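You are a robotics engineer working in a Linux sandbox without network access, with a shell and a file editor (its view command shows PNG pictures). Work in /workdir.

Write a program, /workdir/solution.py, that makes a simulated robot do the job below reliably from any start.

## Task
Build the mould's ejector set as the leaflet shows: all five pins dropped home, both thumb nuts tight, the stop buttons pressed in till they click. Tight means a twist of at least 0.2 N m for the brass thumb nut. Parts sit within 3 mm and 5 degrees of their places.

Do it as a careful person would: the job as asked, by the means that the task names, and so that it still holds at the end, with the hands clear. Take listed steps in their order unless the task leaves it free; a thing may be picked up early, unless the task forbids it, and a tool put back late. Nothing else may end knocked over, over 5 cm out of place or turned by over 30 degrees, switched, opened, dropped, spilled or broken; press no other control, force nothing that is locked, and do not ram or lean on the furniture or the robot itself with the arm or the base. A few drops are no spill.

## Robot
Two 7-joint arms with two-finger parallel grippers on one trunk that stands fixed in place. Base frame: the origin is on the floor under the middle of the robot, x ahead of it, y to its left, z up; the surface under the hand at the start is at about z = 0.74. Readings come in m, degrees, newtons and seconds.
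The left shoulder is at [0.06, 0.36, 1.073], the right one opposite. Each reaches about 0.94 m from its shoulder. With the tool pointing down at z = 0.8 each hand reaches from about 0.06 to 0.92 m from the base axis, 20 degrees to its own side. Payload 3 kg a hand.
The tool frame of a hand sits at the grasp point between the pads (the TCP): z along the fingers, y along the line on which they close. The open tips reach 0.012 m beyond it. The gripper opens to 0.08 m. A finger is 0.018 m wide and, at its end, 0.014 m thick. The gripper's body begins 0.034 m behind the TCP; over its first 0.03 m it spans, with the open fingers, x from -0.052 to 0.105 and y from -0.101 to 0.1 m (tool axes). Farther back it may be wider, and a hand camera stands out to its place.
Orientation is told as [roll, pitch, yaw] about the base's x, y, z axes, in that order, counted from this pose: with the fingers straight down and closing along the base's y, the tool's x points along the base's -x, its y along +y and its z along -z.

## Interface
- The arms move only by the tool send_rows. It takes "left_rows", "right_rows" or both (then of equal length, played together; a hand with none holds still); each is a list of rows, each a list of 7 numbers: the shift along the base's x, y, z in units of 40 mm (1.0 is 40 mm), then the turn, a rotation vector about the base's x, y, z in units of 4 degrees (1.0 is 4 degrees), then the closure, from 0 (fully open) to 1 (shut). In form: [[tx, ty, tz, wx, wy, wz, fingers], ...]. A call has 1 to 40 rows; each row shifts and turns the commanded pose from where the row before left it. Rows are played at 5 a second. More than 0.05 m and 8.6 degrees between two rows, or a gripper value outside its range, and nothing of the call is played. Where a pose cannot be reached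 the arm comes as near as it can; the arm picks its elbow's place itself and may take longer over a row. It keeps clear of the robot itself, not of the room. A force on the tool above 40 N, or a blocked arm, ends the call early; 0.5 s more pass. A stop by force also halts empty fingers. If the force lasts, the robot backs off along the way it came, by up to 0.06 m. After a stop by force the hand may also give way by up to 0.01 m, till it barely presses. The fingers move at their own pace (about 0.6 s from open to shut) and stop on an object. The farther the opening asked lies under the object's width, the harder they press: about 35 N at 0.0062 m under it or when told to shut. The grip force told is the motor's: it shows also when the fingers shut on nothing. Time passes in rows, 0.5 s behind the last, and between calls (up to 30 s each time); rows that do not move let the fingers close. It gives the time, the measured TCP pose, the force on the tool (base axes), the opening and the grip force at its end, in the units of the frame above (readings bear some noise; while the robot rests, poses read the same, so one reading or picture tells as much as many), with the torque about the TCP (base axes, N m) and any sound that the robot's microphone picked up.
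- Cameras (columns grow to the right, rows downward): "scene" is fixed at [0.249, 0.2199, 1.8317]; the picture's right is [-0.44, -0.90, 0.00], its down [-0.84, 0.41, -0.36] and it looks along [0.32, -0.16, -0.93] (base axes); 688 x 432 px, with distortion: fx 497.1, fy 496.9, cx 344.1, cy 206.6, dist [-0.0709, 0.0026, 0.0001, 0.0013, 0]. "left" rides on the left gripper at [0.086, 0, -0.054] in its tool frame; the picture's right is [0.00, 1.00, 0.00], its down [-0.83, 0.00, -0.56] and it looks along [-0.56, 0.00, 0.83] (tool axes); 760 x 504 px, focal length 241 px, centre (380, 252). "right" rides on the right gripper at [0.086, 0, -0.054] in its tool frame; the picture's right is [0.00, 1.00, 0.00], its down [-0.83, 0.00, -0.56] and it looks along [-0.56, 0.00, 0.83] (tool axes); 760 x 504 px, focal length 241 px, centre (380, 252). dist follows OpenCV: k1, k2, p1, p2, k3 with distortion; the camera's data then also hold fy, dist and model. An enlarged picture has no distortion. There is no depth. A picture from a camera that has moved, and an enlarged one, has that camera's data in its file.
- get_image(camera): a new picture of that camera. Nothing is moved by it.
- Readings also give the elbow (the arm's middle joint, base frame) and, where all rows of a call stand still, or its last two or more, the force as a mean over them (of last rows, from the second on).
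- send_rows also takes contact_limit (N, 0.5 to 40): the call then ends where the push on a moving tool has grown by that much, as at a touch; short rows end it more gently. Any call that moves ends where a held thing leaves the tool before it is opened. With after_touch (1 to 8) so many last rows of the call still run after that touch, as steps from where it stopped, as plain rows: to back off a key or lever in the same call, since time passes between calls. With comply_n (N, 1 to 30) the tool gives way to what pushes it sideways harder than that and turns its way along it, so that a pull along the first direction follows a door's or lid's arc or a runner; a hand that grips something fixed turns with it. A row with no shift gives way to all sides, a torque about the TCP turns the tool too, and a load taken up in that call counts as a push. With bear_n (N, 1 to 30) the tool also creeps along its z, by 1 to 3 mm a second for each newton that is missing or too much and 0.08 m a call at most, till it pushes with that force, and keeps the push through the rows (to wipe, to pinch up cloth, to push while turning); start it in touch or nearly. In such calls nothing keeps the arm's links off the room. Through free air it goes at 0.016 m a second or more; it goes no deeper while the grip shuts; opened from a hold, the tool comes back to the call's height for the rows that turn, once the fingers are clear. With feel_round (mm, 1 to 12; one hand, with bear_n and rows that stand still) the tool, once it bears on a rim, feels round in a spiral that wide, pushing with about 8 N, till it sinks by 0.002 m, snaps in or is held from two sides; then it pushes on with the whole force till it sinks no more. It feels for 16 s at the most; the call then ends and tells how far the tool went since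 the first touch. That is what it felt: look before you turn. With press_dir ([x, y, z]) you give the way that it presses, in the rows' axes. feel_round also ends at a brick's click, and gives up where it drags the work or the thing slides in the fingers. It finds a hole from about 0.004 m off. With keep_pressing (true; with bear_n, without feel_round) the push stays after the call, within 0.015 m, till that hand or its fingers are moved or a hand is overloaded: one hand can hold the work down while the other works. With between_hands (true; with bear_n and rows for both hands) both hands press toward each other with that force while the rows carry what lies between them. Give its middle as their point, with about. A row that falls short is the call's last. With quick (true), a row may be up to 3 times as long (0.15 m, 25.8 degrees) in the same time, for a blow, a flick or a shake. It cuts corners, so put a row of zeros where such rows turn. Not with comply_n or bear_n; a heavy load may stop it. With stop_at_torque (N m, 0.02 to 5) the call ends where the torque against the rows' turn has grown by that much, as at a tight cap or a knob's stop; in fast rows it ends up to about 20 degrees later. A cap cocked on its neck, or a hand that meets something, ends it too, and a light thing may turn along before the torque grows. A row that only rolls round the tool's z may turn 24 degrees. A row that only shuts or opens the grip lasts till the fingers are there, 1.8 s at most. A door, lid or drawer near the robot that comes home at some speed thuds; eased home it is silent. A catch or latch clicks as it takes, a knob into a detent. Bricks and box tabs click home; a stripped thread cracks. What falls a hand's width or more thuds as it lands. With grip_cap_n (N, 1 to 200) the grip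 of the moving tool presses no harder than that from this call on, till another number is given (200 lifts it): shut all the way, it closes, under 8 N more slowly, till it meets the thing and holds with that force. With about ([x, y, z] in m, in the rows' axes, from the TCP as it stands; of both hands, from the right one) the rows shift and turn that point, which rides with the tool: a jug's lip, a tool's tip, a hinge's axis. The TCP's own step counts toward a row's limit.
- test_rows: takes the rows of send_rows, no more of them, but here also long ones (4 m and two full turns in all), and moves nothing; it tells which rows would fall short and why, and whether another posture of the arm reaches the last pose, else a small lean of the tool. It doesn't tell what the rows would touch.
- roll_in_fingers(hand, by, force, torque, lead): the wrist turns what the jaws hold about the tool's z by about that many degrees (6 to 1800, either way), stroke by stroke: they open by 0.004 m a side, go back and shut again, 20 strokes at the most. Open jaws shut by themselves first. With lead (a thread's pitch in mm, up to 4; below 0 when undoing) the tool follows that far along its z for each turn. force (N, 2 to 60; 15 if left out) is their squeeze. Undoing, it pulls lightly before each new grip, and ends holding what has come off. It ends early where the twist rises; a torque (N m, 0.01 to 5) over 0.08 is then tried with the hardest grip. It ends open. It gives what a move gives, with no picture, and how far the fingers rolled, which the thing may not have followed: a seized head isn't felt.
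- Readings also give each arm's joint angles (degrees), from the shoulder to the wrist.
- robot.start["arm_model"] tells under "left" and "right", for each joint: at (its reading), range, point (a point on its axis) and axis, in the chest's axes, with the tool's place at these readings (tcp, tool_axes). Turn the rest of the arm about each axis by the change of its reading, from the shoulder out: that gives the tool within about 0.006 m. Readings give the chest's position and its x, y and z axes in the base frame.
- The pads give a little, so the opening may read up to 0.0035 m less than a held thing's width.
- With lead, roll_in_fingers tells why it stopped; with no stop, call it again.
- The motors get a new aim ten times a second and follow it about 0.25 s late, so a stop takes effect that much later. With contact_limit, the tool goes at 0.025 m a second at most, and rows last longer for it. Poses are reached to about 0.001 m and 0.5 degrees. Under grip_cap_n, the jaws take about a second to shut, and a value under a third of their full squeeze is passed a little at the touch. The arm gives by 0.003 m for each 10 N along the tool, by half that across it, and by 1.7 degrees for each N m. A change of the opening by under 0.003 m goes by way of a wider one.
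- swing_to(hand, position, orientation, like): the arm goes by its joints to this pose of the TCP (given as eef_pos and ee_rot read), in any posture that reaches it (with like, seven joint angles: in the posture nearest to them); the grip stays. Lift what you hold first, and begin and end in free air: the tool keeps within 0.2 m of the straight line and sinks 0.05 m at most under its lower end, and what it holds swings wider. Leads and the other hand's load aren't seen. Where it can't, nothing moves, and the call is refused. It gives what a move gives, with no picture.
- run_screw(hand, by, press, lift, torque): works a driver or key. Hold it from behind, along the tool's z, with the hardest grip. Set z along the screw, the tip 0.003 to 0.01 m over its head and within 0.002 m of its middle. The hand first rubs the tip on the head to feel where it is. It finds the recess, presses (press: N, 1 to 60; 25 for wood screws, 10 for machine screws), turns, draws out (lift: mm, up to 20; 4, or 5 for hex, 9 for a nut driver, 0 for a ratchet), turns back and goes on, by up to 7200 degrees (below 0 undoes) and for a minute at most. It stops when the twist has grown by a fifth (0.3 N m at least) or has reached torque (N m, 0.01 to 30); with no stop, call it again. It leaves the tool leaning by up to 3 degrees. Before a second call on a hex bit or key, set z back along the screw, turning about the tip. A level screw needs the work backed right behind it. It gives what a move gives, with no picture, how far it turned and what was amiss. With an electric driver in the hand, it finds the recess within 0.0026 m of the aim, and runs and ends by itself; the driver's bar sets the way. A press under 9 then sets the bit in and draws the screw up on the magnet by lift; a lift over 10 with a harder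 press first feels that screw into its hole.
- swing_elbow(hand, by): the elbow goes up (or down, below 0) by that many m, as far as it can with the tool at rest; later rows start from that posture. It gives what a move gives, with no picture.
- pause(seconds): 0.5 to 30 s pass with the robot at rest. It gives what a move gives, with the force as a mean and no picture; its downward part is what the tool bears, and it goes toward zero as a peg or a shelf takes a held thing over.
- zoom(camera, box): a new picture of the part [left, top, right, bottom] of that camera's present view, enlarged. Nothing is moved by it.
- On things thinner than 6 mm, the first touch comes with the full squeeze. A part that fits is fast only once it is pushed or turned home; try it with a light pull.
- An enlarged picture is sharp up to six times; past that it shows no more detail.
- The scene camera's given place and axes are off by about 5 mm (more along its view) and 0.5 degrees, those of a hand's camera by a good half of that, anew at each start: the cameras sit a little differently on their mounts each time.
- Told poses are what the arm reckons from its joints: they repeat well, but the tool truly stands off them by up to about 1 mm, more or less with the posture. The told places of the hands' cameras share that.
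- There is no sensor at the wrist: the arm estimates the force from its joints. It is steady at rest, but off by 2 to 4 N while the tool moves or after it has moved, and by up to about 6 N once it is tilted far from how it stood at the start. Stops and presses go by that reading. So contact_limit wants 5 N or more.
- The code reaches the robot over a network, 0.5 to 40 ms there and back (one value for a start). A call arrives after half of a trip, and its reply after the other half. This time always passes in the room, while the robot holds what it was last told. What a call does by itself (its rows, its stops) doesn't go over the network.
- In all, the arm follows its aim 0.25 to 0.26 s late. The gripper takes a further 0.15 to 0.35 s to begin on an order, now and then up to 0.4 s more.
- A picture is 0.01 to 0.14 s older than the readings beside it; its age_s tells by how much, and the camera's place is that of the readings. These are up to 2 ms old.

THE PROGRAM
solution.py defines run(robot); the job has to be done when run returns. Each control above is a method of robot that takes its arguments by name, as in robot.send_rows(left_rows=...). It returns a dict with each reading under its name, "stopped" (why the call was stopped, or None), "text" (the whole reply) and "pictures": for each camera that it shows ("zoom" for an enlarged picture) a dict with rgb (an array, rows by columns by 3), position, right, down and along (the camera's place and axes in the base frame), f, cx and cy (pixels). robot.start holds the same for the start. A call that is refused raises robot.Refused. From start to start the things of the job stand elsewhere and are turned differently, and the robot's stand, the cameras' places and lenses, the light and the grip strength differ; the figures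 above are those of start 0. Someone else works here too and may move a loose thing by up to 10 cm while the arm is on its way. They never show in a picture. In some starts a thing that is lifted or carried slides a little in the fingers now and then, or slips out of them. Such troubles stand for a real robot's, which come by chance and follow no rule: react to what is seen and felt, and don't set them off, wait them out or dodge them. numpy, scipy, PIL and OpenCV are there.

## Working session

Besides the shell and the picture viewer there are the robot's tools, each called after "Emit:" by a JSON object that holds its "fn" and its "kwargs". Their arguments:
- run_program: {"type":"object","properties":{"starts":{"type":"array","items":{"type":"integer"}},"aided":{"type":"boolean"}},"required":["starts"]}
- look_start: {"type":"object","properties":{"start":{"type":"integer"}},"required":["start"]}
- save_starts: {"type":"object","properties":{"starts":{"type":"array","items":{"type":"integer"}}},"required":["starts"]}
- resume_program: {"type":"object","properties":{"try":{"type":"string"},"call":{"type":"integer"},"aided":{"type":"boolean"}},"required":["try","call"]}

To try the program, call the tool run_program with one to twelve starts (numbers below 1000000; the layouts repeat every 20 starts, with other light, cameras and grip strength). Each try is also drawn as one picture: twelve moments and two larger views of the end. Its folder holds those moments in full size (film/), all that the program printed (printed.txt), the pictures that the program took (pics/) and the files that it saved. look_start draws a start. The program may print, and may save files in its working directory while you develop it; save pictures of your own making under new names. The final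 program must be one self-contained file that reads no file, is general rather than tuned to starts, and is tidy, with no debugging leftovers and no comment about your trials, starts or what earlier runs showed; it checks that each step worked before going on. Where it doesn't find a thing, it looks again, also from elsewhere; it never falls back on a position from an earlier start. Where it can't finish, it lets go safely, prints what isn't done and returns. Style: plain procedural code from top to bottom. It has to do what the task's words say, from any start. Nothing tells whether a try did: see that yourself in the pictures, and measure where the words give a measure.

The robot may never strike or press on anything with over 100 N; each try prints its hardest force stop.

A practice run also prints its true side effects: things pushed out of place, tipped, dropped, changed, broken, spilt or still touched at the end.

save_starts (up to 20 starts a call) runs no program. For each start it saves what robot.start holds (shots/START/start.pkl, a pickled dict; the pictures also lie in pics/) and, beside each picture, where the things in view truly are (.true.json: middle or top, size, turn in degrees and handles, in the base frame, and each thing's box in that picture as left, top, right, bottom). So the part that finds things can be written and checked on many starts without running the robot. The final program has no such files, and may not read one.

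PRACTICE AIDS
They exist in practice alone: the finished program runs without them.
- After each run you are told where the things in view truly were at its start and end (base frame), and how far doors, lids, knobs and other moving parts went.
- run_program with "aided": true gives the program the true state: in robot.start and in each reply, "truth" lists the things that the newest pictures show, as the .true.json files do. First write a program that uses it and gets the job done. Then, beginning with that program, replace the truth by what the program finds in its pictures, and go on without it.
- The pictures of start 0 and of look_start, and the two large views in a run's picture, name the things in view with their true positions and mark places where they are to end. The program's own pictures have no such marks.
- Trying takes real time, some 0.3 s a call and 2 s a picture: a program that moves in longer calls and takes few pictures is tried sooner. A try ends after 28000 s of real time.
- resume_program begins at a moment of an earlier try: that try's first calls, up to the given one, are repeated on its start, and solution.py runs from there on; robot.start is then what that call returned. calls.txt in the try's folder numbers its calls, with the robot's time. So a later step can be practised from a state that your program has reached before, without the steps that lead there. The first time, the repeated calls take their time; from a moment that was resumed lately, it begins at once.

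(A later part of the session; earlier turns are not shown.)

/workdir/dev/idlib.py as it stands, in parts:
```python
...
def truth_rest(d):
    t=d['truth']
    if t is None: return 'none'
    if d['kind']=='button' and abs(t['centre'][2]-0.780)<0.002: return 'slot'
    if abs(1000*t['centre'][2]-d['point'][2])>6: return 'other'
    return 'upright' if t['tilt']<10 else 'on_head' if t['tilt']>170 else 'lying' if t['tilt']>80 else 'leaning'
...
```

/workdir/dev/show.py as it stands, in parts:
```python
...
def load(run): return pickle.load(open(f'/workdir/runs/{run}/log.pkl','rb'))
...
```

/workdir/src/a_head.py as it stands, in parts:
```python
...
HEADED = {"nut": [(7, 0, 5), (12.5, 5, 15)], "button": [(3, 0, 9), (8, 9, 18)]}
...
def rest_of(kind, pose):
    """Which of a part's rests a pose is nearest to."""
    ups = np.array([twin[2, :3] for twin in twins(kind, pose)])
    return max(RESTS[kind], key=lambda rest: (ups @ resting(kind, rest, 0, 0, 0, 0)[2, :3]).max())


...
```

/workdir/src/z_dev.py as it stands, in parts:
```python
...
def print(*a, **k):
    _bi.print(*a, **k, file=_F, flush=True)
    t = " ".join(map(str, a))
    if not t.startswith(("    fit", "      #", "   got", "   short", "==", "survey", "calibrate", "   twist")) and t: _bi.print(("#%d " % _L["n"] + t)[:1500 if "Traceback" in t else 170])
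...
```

```bash
cd /workdir/dev && cat > t16.py <<'E'
from idlib import *
R=pickle.load(open('/tmp/idr.pkl','rb'))
def ev(E,noise,k):
    a,l,sh,sz=E; e=np.maximum(a-k*l,0)/(a+noise); return e[sh],sz[sh],sh.mean()
def decide(r,b,noise,k,c,w):
    best=(-1e9,'none',0,None)
    for rest,L in r.items():
        for p,sh,E in L:
            e,sz,vis=ev(E[b],noise,k)
            if len(e)<20 or sh==0: continue
            W=sz if w else np.ones_like(sz)
            s=((e-c)*W).sum()
            if s>best[0]: best=(s,rest,(e*W).sum()/W.sum(),p)
    return best
if __name__=='__main__':
  for par in itertools.product((0.2,0.35),(0.03,0.1),(1,2),(0.2,0.35),(1,)):
    wrong=[];pos={k:[] for k in HEADED};neg={k:[] for k in HEADED}
    for i,(d,r) in enumerate(zip(D,R)):
        t=truth_rest(d); s,rest,m,p=decide(r,*par)
        if t in('slot','other') or (t=='none' and d['kind']=='nut' and d['out'] is not None and rest_of('nut',d['out'])=='upright'): continue
        if t=='none': neg[d['kind']].append(m)
        else:
            pos[d['kind']].append(m)
            if rest!=t: wrong.append('%d:%s>%s'%(i,t[:4],rest[:4]))
    print(par,[(k,np.sort(pos[k])[:3],np.sort(neg[k])[-3:]) for k in HEADED],len(wrong),wrong[:8])
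E
python3 t16.py | sed 's/array//g'
```

```text
(0.2, 0.03, 1, 0.2, 1) [('nut', ([0.33, 0.4 , 0.69]), ([0.38, 0.44, 0.68])), ('button', ([0.45, 0.62, 0.62]), ([0.58, 0.59, 0.71]))] 3 ['24:upri>on_h', '210:upri>on_h', '231:upri>on_h']
(0.2, 0.03, 1, 0.35, 1) [('nut', ([0.35, 0.47, 0.69]), ([0.38, 0.44, 0.68])), ('button', ([0.45, 0.62, 0.63]), ([0.58, 0.59, 0.71]))] 1 ['210:upri>lean']
(0.2, 0.03, 2, 0.2, 1) [('nut', ([0.24, 0.34, 0.54]), ([0.32, 0.33, 0.6 ])), ('button', ([0.28, 0.49, 0.5 ]), ([0.49, 0.52, 0.58]))] 1 ['210:upri>on_h']
(0.2, 0.03, 2, 0.35, 1) [('nut', ([0.2 , 0.34, 0.54]), ([0.32, 0.33, 0.6 ])), ('button', ([0.28, 0.49, 0.5 ]), ([0.49, 0.52, 0.58]))] 2 ['36:lyin>lean', '210:upri>lean']
(0.2, 0.1, 1, 0.2, 1) [('nut', ([0.27, 0.37, 0.58]), ([0.32, 0.36, 0.6 ])), ('button', ([0.36, 0.56, 0.56]), ([0.53, 0.53, 0.58]))] 1 ['210:upri>on_h']
(0.2, 0.1, 1, 0.35, 1) [('nut', ([0.29, 0.37, 0.58]), ([0.32, 0.36, 0.6 ])), ('button', ([0.36, 0.56, 0.56]), ([0.53, 0.53, 0.58]))] 1 ['210:upri>lean']
(0.2, 0.1, 2, 0.2, 1) [('nut', ([0.2 , 0.27, 0.47]), ([0.26, 0.29, 0.53])), ('button', ([0.24, 0.44, 0.45]), ([0.45, 0.48, 0.48]))] 1 ['210:upri>on_h']
(0.2, 0.1, 2, 0.35, 1) [('nut', ([0.17, 0.27, 0.47]), ([0.26, 0.29, 0.53])), ('button', ([0.23, 0.45, 0.46]), ([0.45, 0.48, 0.48]))] 2 ['36:lyin>lean', '210:upri>lean']
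(0.35, 0.03, 1, 0.2, 1) [('nut', ([0.36, 0.43, 0.68]), ([0.41, 0.46, 0.72])), ('button', ([0.47, 0.63, 0.64]), ([0.6 , 0.61, 0.75]))] 2 ['210:upri>on_h', '231:upri>on_h']
(0.35, 0.03, 1, 0.35, 1) [('nut', ([0.36, 0.51, 0.68]), ([0.41, 0.46, 0.72])), ('button', ([0.47, 0.63, 0.64]), ([0.6 , 0.61, 0.75]))] 1 ['210:upri>on_h']
(0.35, 0.03, 2, 0.2, 1) [('nut', ([0.26, 0.38, 0.52]), ([0.32, 0.33, 0.64])), ('button', ([0.34, 0.5 , 0.51]), ([0.54, 0.54, 0.63]))] 2 ['36:lyin>lean', '210:upri>on_h']
(0.35, 0.03, 2, 0.35, 1) [('nut', ([0.19, 0.38, 0.52]), ([0.32, 0.33, 0.64])), ('button', ([0.34, 0.5 , 0.51]), ([0.54, 0.54, 0.63]))] 1 ['36:lyin>lean']
(0.35, 0.1, 1, 0.2, 1) [('nut', ([0.29, 0.41, 0.59]), ([0.32, 0.38, 0.62])), ('button', ([0.4 , 0.57, 0.58]), ([0.53, 0.55, 0.63]))] 1 ['210:upri>on_h']
(0.35, 0.1, 1, 0.35, 1) [('nut', ([0.3 , 0.41, 0.59]), ([0.32, 0.38, 0.62])), ('button', ([0.4 , 0.57, 0.58]), ([0.53, 0.55, 0.63]))] 1 ['210:upri>lean']
(0.35, 0.1, 2, 0.2, 1) [('nut', ([0.22, 0.31, 0.46]), ([0.27, 0.3 , 0.56])), ('button', ([0.29, 0.46, 0.46]), ([0.47, 0.5 , 0.53]))] 2 ['36:lyin>lean', '210:upri>on_h']
(0.35, 0.1, 2, 0.35, 1) [('nut', ([0.16, 0.31, 0.46]), ([0.27, 0.3 , 0.56])), ('button', ([0.29, 0.46, 0.46]), ([0.47, 0.5 , 0.53]))] 2 ['36:lyin>lean', '210:upri>lean']
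```

```bash
cd /workdir; ls; ls dev; wc -l src/*.py; cat src/a_head.py
```

```text
dev
pics
runs
shots
solution.py
src
src_v1
src_v2
src_v3
start0
ba.py
ba2.py
ba3.py
calR.pkl
calls.py
crops.py
ex.py
hand.py
idlib.py
lay.py
layouts.pkl
lib0.py
lib1.py
mask.py
mk.py
mkid.py
mont.py
multi.py
nut.py
nut2.py
nut3.py
pts.py
raw.py
reach.pkl
reach.py
show.py
slips.py
t1.py
t10.py
t11.py
t12.py
t13.py
t14.py
t15.py
t16.py
t2.py
t3.py
t4.py
t5.py
t6.py
t7.py
t8.py
t9.py
truth.py
x_btn.py
x_drop.py
x_feel.py
x_nut.py
x_slip.py
xs.py
  173 src/a_head.py
  329 src/b_hand.py
  603 src/c_see.py
  575 src/d_work.py
   91 src/z_dev.py
 1771 total
"""Builds the mould's ejector set: springs, red plate, pins, green plate, nuts, buttons, rails.

Lengths are in millimetres and angles in degrees. A part's frame lies at the middle of its
underside as it stands in the finished set, with x along its length. A hand's pose is
(x, y, z, yaw, pitch, roll), with the yaw counted on past 180 degrees as the wrist turns.
"""
import functools
import itertools
import re

import cv2
import numpy as np
from scipy.optimize import least_squares
from scipy.spatial.transform import Rotation

TABLE = 740.0
TABLE_LOW, TABLE_HIGH = np.array([150, -700]), np.array([1000, 700])
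CORE_TOP = TABLE + 73
RED_TOP = CORE_TOP + 42
GREEN_TOP = RED_TOP + 12
POST_TOP = CORE_TOP + 53
STUD_TOP = RED_TOP + 23
RACK_TOP = TABLE + 40
NUT_TURN = 6 * 360.0

# Places on the core plate and on the pin block, in their own frames.
POSTS = [(70, 0), (-70, 0)]
STUDS = [(27, 0), (-27, 0)]
PIN_HOLES = [(40, 17), (40, -17), (-40, 17), (-40, -17)]
BUTTON_HOLES = [(73, -16.5), (-73, 16.5)]
RAIL_LINES = [(0, 55), (0, -55)]
DOWELS = [(55, 55), (-55, 55), (55, -55), (-55, -55)]
RACK_SLOTS = {"pin": [(-75, 25), (-25, 25), (25, 25), (75, 25)],
              "sprue": [(-60, -25)], "button": [(5, -25), (60, -25)]}

# Length, width and height of the things on the table.
SIZE = {"core": (190, 132, 73), "rack": (200, 96, 40), "red": (170, 54, 12), "green": (170, 54, 12),
        "rail": (150, 18, 62), "spring": (20, 20, 30), "nut": (25, 25, 15),
        "pin": (14, 14, 88), "sprue": (16, 16, 88), "button": (16, 16, 18), "leaflet": (420, 193, 265)}
ROUND = ("spring", "nut", "pin", "sprue", "button")
PINS = ("pin", "sprue")
PAINTED = ("spring", "red", "green")
FREE_STANDING = ("core", "rack", "red", "green", "rail", "spring", "nut")

# A nut or a button is a round head on a thinner foot: radius, bottom and top of each.
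HEADED = {"nut": [(7, 0, 5), (12.5, 5, 15)], "button": [(3, 0, 9), (8, 9, 18)]}

# The build in the leaflet's order: each part and where its frame ends up on the core plate.
STEPS = ([("spring", (x, y, CORE_TOP)) for x, y in POSTS] + [("red", (0, 0, RED_TOP - 12))]
         + [("pin", (x, y, RED_TOP - 88)) for x, y in PIN_HOLES] + [("sprue", (0, 0, RED_TOP - 88))]
         + [("green", (0, 0, RED_TOP))] + [("nut", (x, y, GREEN_TOP)) for x, y in STUDS]
         + [("button", (x, y, GREEN_TOP - 9)) for x, y in BUTTON_HOLES]
         + [("rail", (x, y, CORE_TOP)) for x, y in RAIL_LINES])

# For each part: height of the grasp point over its frame, width held, opening to pick and to let go,
# the part that it is aimed by, how far over its seat it first meets its guide and is let go,
# and by how much the hand may stop short of that with the part in.
HANDLING = {"spring": dict(height=28, width=20, wide=38, loose=30, guide="core", entry=53, drop=0, slack=12),
            "red": dict(height=29, width=60, wide=78, loose=72, guide="core", entry=23, drop=0, slack=3),
            "pin": dict(height=73.5, width=8, wide=26, loose=22, guide="red", entry=88, drop=30, slack=5),
            "sprue": dict(height=73.5, width=10, wide=28, loose=23, guide="red", entry=88, drop=30, slack=5),
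            "green": dict(height=15, width=54, wide=76, loose=66, guide="red", entry=23, drop=0, slack=3),
            "nut": dict(height=17, width=25, wide=42, loose=36, guide="green", entry=11, drop=6, slack=2.5),
            "button": dict(height=23.5, width=16, wide=32, loose=26, guide="green", entry=9, drop=0, slack=6),
            "rail": dict(height=61, width=18, wide=40, loose=25, guide="core", entry=14, drop=0, slack=3)}

# The ways in which a thing may rest on something flat: pitch, roll, height of its middle.
# A part that is let go "tipping" falls on to its side.
RESTS = {kind: {"upright": (0, 0, height / 2)} for kind, (_, _, height) in SIZE.items()}
RESTS["spring"].update(lying=(90, 0, 10))
RESTS["rail"].update(lying=(0, 90, 9), on_end=(90, 0, 75))
RESTS["nut"].update(lying=(90, 0, 12.5), leaning=(41, 0, 10.1), on_head=(180, 0, 7.5), tipping=(100, 0, 13.6))
RESTS["button"].update(lying=(90, 0, 8), leaning=(57, 0, 6.7), on_head=(180, 0, 9), tipping=(108, 0, 10.4))

# Ways to take a part that has fallen over and to turn it: how far from its middle and, with the
# fingertips, over the ground the hand goes; the hand's yaw and pitch; the width held; and how far
# over its seat the part is then let go (None: it has to be set down and taken anew).
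FALLEN = {("spring", "lying"): [(3, 1.5, 0, 45, 20, 10), (3, 1.5, 0, 35, 20, 10), (3, 1.5, 180, -24, 20, 10)],
          ("rail", "lying"): [(8, 2, 0, 35, 62, None), (6, 2, 180, -24, 62, None), (0, 2, 0, 0, 62, None)],
          ("rail", "on_end"): [(27, 66, 0, pitch, 18, None) for pitch in (45, 52, 59)] + [(0, 134, 0, 0, 18, None)],
          ("nut", "lying"): [(6, 2, 0, 45, 25, 6), (6, 2, 0, 35, 25, 6), (5, 2, 180, -24, 25, 6)],
          ("nut", "on_head"): [(4, 1.5, 0, 52, 25, None)],
          ("button", "lying"): [(11, 1.5, 0, 45, 16, 5), (10, 1.5, 0, 35, 16, 5), (9, 1.5, 180, -24, 16, 5)],
          ("button", "leaning"): [(9, 1.5, 0, 45, 16, 3), (7, 1.5, 0, 24, 16, 5), (7, 1.5, 180, -24, 16, 5)],
          ("button", "on_head"): [(4.5, 1.5, 0, 48, 16, None)]}

HANDS = ("left", "right")
SIDE = {"left": 1, "right": -1}
DOWN = np.diag([-1.0, 1.0, -1.0, 1.0])
CAMERA_AT = np.array([86.0, 0.0, -54.0])
CAMERA_AXES = np.array([[0, 1, 0], [-0.8266, 0, -0.5628], [-0.5628, 0, 0.8266]])
LENS = {"f": 241.0, "cx": 380.0, "cy": 252.0}

world = {}


class Trouble(Exception):
    """A step cannot be finished."""


class Mishap(Exception):
    """One attempt at a step failed; it can be tried again."""


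# ---------------------------------------------------------------- frames

def frame(x, y, z, yaw=0.0, pitch=0.0, roll=0.0):
    out = np.eye(4)
    out[:3, :3] = Rotation.from_euler("xyz", [roll, pitch, yaw], degrees=True).as_matrix()
    out[:3, 3] = x, y, z
    return out


def apply(pose, points):
    return np.asarray(points, float) @ pose[:3, :3].T + pose[:3, 3]


def inverse(pose):
    return np.linalg.inv(pose)


def heading(pose):
    return np.degrees(np.arctan2(pose[1, 0], pose[0, 0]))


def wrap(angle, period=360.0):
    return (angle + period / 2) % period - period / 2


def distance(a, b):
    return float(np.hypot(a[0] - b[0], a[1] - b[1]))


def compass(count):
    """So many directions all round, as columns."""
    angles = np.arange(count) * 2 * np.pi / count
    return np.array([np.cos(angles), np.sin(angles)])


def corners(low, high):
    return np.array(list(itertools.product(*zip(low, high))), float)


def middle_of(kind, pose):
    return apply(pose, (0, 0, SIZE[kind][2] / 2))


def about_middle(kind, x, y, z, yaw=0.0, pitch=0.0, roll=0.0):
    """The pose of a part that has its middle at x, y, z."""
    return frame(x, y, z, yaw, pitch, roll) @ frame(0, 0, -SIZE[kind][2] / 2)


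def resting(kind, rest, x, y, ground, yaw):
    pitch, roll, height = RESTS[kind][rest]
    return about_middle(kind, x, y, ground + height, yaw, pitch, roll)


def twins(kind, pose):
    """All the poses that a part could as well be said to have, since it looks the same so turned."""
    return [pose @ about_middle(kind, 0, 0, SIZE[kind][2] / 2, turn, 0, flip)
            for flip in ((0, 180) if kind in ("spring", "rail") else (0,)) for turn in range(0, 360, 10 if kind in ROUND else 180)]


def rest_of(kind, pose):
    """Which of a part's rests a pose is nearest to."""
    ups = np.array([twin[2, :3] for twin in twins(kind, pose)])
    return max(RESTS[kind], key=lambda rest: (ups @ resting(kind, rest, 0, 0, 0, 0)[2, :3]).max())


def upright(pose):
    return pose[2, 2] > 0.9995
```

```bash
cd /workdir; cat src/b_hand.py
```

```text
# ---------------------------------------------------------------- the hand and what is in its way

def hand_boxes(opening):
    """The hand as boxes in the tool's frame: pads, fingers, body, plug, camera and wrist."""
    half = opening / 2
    fingers = [(9, 14, -5, 12), (10.5, 19, -13, -5), (10.5, 25, -34, -13)]
    boxes = [((-x, min(s * half, s * (half + y)), z0), (x, max(s * half, s * (half + y)), z1))
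             for x, y, z0, z1 in fingers for s in (-1, 1)]
    return boxes + [((-22, -103, -50), (22, 103, -34)), ((-27, -103, -70), (27, 103, -50)),
                    ((-32, -103, -125), (32, 103, -70)), ((-52, -18, -82), (-27, 18, -44)),
                    ((72, -16, -84), (112, 16, -46)), ((27, -16, -100), (72, 16, -60)),
                    ((-55, -55, -290), (55, 55, -105))]


def box_points(low, high, step):
    """Points on the surface of a box."""
    axes = [np.linspace(a, b, int(np.ceil((b - a) / step)) + 1) for a, b in zip(low, high)]
    grid = np.stack(np.meshgrid(*axes), -1).reshape(-1, 3)
    return grid[(np.isclose(grid, low) | np.isclose(grid, high)).any(1)]


@functools.lru_cache(maxsize=64)
def hand_points(opening):
    steps = [5] * 2 + [7] * 4 + [9, 18, 35, 10, 10, 20, 40]
    return np.concatenate([box_points(*box, step) for box, step in zip(hand_boxes(opening), steps)])


def bounds(kind):
    length, width, height = SIZE[kind]
    return (-length / 2, -width / 2, 0), (length / 2, width / 2, height)


def around(kind, pose, margin=0):
    """The corners of a thing's box, grown sideways by a margin."""
    low, high = bounds(kind)
    return apply(pose, corners(np.subtract(low, (margin, margin, 0)), np.add(high, (margin, margin, 0))))


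def summit(kind, pose):
    return around(kind, pose)[:, 2].max() + (STUD_TOP - RED_TOP if kind == "red" else 0)


def columns(kind, pose):
    """A thing as upright columns: x, y, yaw, half length, half width, corner radius, top."""
    length, width, height = SIZE[kind]
    if not upright(pose):
        middle, (a, b), yaw = cv2.minAreaRect(around(kind, pose)[:, :2].astype(np.float32))
        return [(*middle, yaw, a / 2, b / 2, 0, summit(kind, pose))]
    parts = [(0, 0, 0, 0, length / 2, height) if kind in ROUND else (0, 0, length / 2, width / 2, 0, height)]
    if kind == "leaflet":
        parts = [(0, 0, 214, 102 * (1 - k / 10), 0, 27 * (k + 1)) for k in range(10)]
    if kind == "core":
        parts += [(x, y, 0, 0, 5, POST_TOP - TABLE) for x, y in POSTS] + [(x, y, 0, 0, 4, 87) for x, y in DOWELS]
    if kind == "red":
        parts += [(x, y, 0, 0, 3, 35) for x, y in STUDS]
    return [(*apply(pose, (x, y, 0))[:2], heading(pose), a, b, r, pose[2, 3] + top) for x, y, a, b, r, top in parts]


def in_slot(kind, slot):
    return world["things"]["rack"][0] @ frame(*slot, 31 if kind == "button" else 6)


def loose(kind):
    """The poses of the parts of a kind that still wait to be built in."""
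    racked = world["racked"].get(kind, []) if world["things"]["rack"] else []
    return world["things"][kind] + [in_slot(kind, slot) for slot in racked]


def movables():
    """The loose parts that the hands may move about the table, as (kind, pose)."""
    return [(kind, pose) for kind in FREE_STANDING[2:] for pose in loose(kind)]


def wanted(kind):
    """How many things of a kind should lie about."""
    if kind in ("core", "rack"):
        return 1
    return sum(step[0] == kind and step not in world["built"] for step in STEPS)


def slot_under(kind, pose):
    """The slot of the pin block that a part stands in, if any."""
    slots = RACK_SLOTS.get(kind, []) if world["things"]["rack"] and upright(pose) else []
    return next((slot for slot in slots if distance(in_slot(kind, slot)[:, 3], pose[:, 3]) < 5), None)


def forget(kind, pose):
    """Strikes a part off the list of those that lie about."""
    world["things"][kind] = [other for other in world["things"][kind] if not same_place(kind, other, pose)]
    if slot_under(kind, pose) in world["racked"].get(kind, []):
        world["racked"][kind].remove(slot_under(kind, pose))


def remember(kind, pose):
    forget(kind, pose)
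    if slot_under(kind, pose):
        world["racked"][kind].append(slot_under(kind, pose))
    else:
        world["things"][kind].append(pose)


def same_place(kind, a, b):
    return np.linalg.norm(middle_of(kind, a) - middle_of(kind, b)) < 15


def seat(place):
    return world["things"]["core"][0] @ frame(place[0], place[1], place[2] - TABLE)


def bodies():
    """Every thing known to be on the table or in the set, as (kind, pose)."""
    return ([(kind, pose) for kind in SIZE for pose in loose(kind)]
            + [(kind, seat(place)) for kind, place in world["built"]])


def obstacles(but=(), also=()):
    """The table and all known things as columns, without some (kind, pose) and with others added."""
    found = [(500, 0, 0, 2000, 2000, 0, TABLE)]
    for kind, pose in bodies() + list(also):
        if not any(name == kind and same_place(kind, pose, other) for name, other in but):
            found += columns(kind, pose)
    return np.array(found, float)


def beyond(points, block):
    """How far each point is from a column; below zero inside it."""
    x, y, yaw, a, b, radius, top = block
    cos, sin = np.cos(np.radians(yaw)), np.sin(np.radians(yaw))
    dx, dy, over = points[..., 0] - x, points[..., 1] - y, points[..., 2] - top
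    u, v = abs(dx * cos + dy * sin) - a, abs(dy * cos - dx * sin) - b
    side = np.hypot(np.maximum(u, 0), np.maximum(v, 0)) + np.minimum(np.maximum(u, v), 0) - radius
    return np.hypot(np.maximum(side, 0), np.maximum(over, 0)) + np.minimum(np.maximum(side, over), 0)


def gaps(points, blocks):
    """The least distance of the points from each column that is near them."""
    result = np.full(len(blocks), 99.0)
    reach = np.hypot(blocks[:, 3], blocks[:, 4]) + blocks[:, 5] + 30
    low, high = points.min(0), points.max(0)
    near = ((blocks[:, :2] > low[:2] - reach[:, None]) & (blocks[:, :2] < high[:2] + reach[:, None])).all(1)
    for i in np.flatnonzero(near & (blocks[:, 6] > low[2] - 30)):
        result[i] = beyond(points[points[:, 2] < blocks[i, 6] + 30], blocks[i]).min()
    return result


def ground_at(point, blocks):
    """The height of the highest column under a point."""
    return blocks[gaps(np.array([[point[0], point[1], TABLE - 1]]), blocks) < 0, 6].max()


def middle_yaw(hand, point):
    """The yaw at which the last wrist joint is in the middle of its range."""
    return np.degrees(np.arctan2(point[1] - 360 * SIDE[hand], point[0] - 60)) - 45 * SIDE[hand]


def pose_of(hand, tool):
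    roll, pitch, yaw = Rotation.from_matrix((tool @ DOWN)[:3, :3]).as_euler("xyz", degrees=True)
    middle = middle_yaw(hand, tool[:3, 3])
    return np.array([*tool[:3, 3], middle + wrap(yaw - middle), pitch, roll])


def tool_of(pose):
    return frame(*pose) @ DOWN


def lean(tool):
    return np.degrees(np.arccos(np.clip(-tool[2, 2], -1, 1)))


def strain(hand, tool):
    """A cost for how near the arm comes to the end of its reach, its fold or its wrist's turn."""
    wrist = apply(tool, (0, 0, -207)) - (60, 360 * SIDE[hand], 1073)
    along = wrist @ tool[:3, 2]
    stretch = np.hypot(np.sqrt(max(wrist @ wrist - along ** 2, 0)) - 88, along)
    twist = abs(pose_of(hand, tool)[3] - middle_yaw(hand, tool[:3, 3]))
    fold = np.hypot(wrist[0], wrist[1]) - 88 * abs(tool[2, 2])
    if stretch > 716 or twist > 145 or fold < 195:
        return np.inf
    return (max(stretch - 660, 0) / 15) ** 2 + (max(twist - 100, 0) / 15) ** 2 + (max(230 - fold, 0) / 8) ** 2


def pose_cost(hand, tool, points, blocks):
    """A cost for a pose of the hand: infinite if it cannot be taken, small if there is room all round."""
    cost = strain(hand, tool) if lean(tool) < 70 else np.inf
    if cost == np.inf:
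        return cost
    room = gaps(apply(tool, points), blocks)
    failures = sum(name == hand and distance(tool[:, 3], other[:, 3]) < 20 and np.trace(tool[:3, :3].T @ other[:3, :3]) > 2.85
                   for name, other in world["failed"])
    return np.inf if room.min() < 1 else cost + lean(tool) / 5 + 25 * failures + (np.maximum(14 - room[1:], 0) ** 2).sum() / 6


# ---------------------------------------------------------------- moving

def tool_now(hand):
    reading = world["reading"]
    roll, pitch, yaw = reading[hand + "_ee_rot"]
    return tool_of([*(1000 * np.array(reading[hand + "_eef_pos"])), yaw, pitch, roll])


def pose_now(hand):
    return pose_of(hand, tool_now(hand))


def opening_now(hand):
    return 1000 * world["reading"][hand + "_width"]


def rows_along(hand, poses, step, turn):
    """Rows that lead through the poses in straight lines, with a short rest at each."""
    rows, closure = [], world["closure"][hand]
    for a, b in zip(poses, poses[1:]):
        count = int(np.ceil(max(np.linalg.norm(b[:3] - a[:3]) / step, abs(b[3:] - a[3:]).sum() / turn, 1e-3)))
        tools = [tool_of(a + (b - a) * k / count) for k in range(count + 1)]
        for last, tool in zip(tools, tools[1:]):
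            spin = Rotation.from_matrix(tool[:3, :3] @ last[:3, :3].T).as_rotvec(degrees=True)
            rows.append([*((tool[:3, 3] - last[:3, 3]) / 40).tolist(), *(spin / 4).tolist(), closure])
        rows.append([0.0] * 6 + [closure])
    return rows


def play(hand, rows, **options):
    """Sends rows; says whether they ran to their end. A part that leaves the fingers is a mishap."""
    for first in range(0, len(rows), 40):
        before = tool_now(hand)[:3, 3]
        reply = world["robot"].send_rows(**{hand + "_rows": rows[first:first + 40]}, **options)
        world["reading"] = reply
        world["heard"] += re.findall(r"snap|click|pop", " ".join(re.findall(r"heard:.*", reply["text"])))
        held = world["held"]
        if held and held["hand"] == hand and ("left the tool" in reply["text"] or opening_now(hand) < held["least"] - 1):
            world["held"], world["lost_at"] = None, (tool_now(hand)[:3, 3] + before) / 2
            raise Mishap("the %s slipped out of the fingers" % held["kind"])
        if reply["stopped"]:
            return False
    return True


def stay(hand, count, **options):
    return play(hand, [[0.0] * 6 + [world["closure"][hand]]] * count, **options)


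def glide(hand, *poses, step=36, turn=8, **options):
    return play(hand, rows_along(hand, [pose_now(hand), *poses], step, turn), **options)


def raised(pose, z):
    return np.array([pose[0], pose[1], z, *pose[3:]])


def set_opening(hand, opening):
    world["closure"][hand] = float(np.clip(1 - opening / 80, 0, 1))
    stay(hand, 2)


def settle(hand, pose, tip=(0, 0, 0), within=0.3):
    """Nudges the hand until a point that rides with it is where this pose puts it."""
    for _ in range(5):
        now = pose_now(hand)
        miss = apply(tool_of(pose), tip) - apply(tool_now(hand), tip)
        if np.hypot(miss[0], miss[1]) < within:
            break
        glide(hand, now + [*(0.7 * miss), *(0.5 * (pose - now)[3:] * (abs(pose - now)[3:] > 0.3))])


def carried_points(hand):
    points = hand_points(round(max(opening_now(hand), 80 * (1 - world["closure"][hand]))))
    held = world["held"]
    if held and held["hand"] == hand:
        points = np.r_[points, apply(held["grip"], box_points(*bounds(held["kind"]), 9))]
    return points


def route(hand, start, goal):
    """Poses that lead up, across over everything in the way, and down to the goal."""
    points, blocks = carried_points(hand), obstacles()
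    if distance(start, goal) > 120:
        blocks[0, 6] += SIZE["rail"][2]  # a loose part may have been put in the way
    count = int(max(distance(start, goal) / 15, abs(goal - start)[3:].sum() / 8)) + 2
    need = np.minimum(14, 4 + np.minimum(np.arange(count), np.arange(count)[::-1]) * 4)
    for z in np.arange(min(start[2], goal[2]), 1300, 15):
        up, over_goal = raised(start, max(z, start[2])), raised(goal, max(z, goal[2]))
        across = np.linspace(up, over_goal, count)
        if all(gaps(apply(tool_of(pose), points), blocks).min() >= least for pose, least in zip(across, need)):
            break
    return [up] * int(z > start[2]) + [over_goal] * int(z > goal[2]) + [goal]


def clear_of_all(hand, pose):
    """The pose, raised till the hand and what it holds have room."""
    points, blocks = carried_points(hand), obstacles()
    while gaps(apply(tool_of(pose), points), blocks).min() < 10:
        pose = raised(pose, pose[2] + 5)
    return pose


def park(hand):
    goal = np.array([430, 520 * SIDE[hand], 1080, 0, 0, 0], float)
    glide(hand, *route(hand, pose_now(hand), goal))


def change_to(hand):
    """Gets the other hand out of this one's way."""
    if world["busy"] != hand:
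        park(world["busy"])
        world["busy"] = hand


def head_for(hand, goal):
    """Takes a hand through free air toward a pose; says whether it got there."""
    change_to(hand)
    glide(hand, *route(hand, pose_now(hand), goal))
    miss = abs(pose_now(hand) - goal)
    return miss[:3].max() < 4 and miss[3:].max() < 2


def travel(hand, goal):
    if not (head_for(hand, goal) or head_for(hand, goal)):
        world["failed"].append((hand, tool_of(goal)))
        raise Mishap("the %s hand did not get to its place" % hand)


def in_reach(hand, tool):
    """Asks the robot whether the hand can go from where it is to over this pose and down to it."""
    change_to(hand)
    pose = pose_of(hand, tool)
    rows = [row for row in rows_along(hand, [pose_now(hand), raised(pose, pose[2] + 70), pose], 150, 30) if any(row[:6])]
    return "fall short" not in world["robot"].test_rows(**{hand + "_rows": rows})["text"]
```

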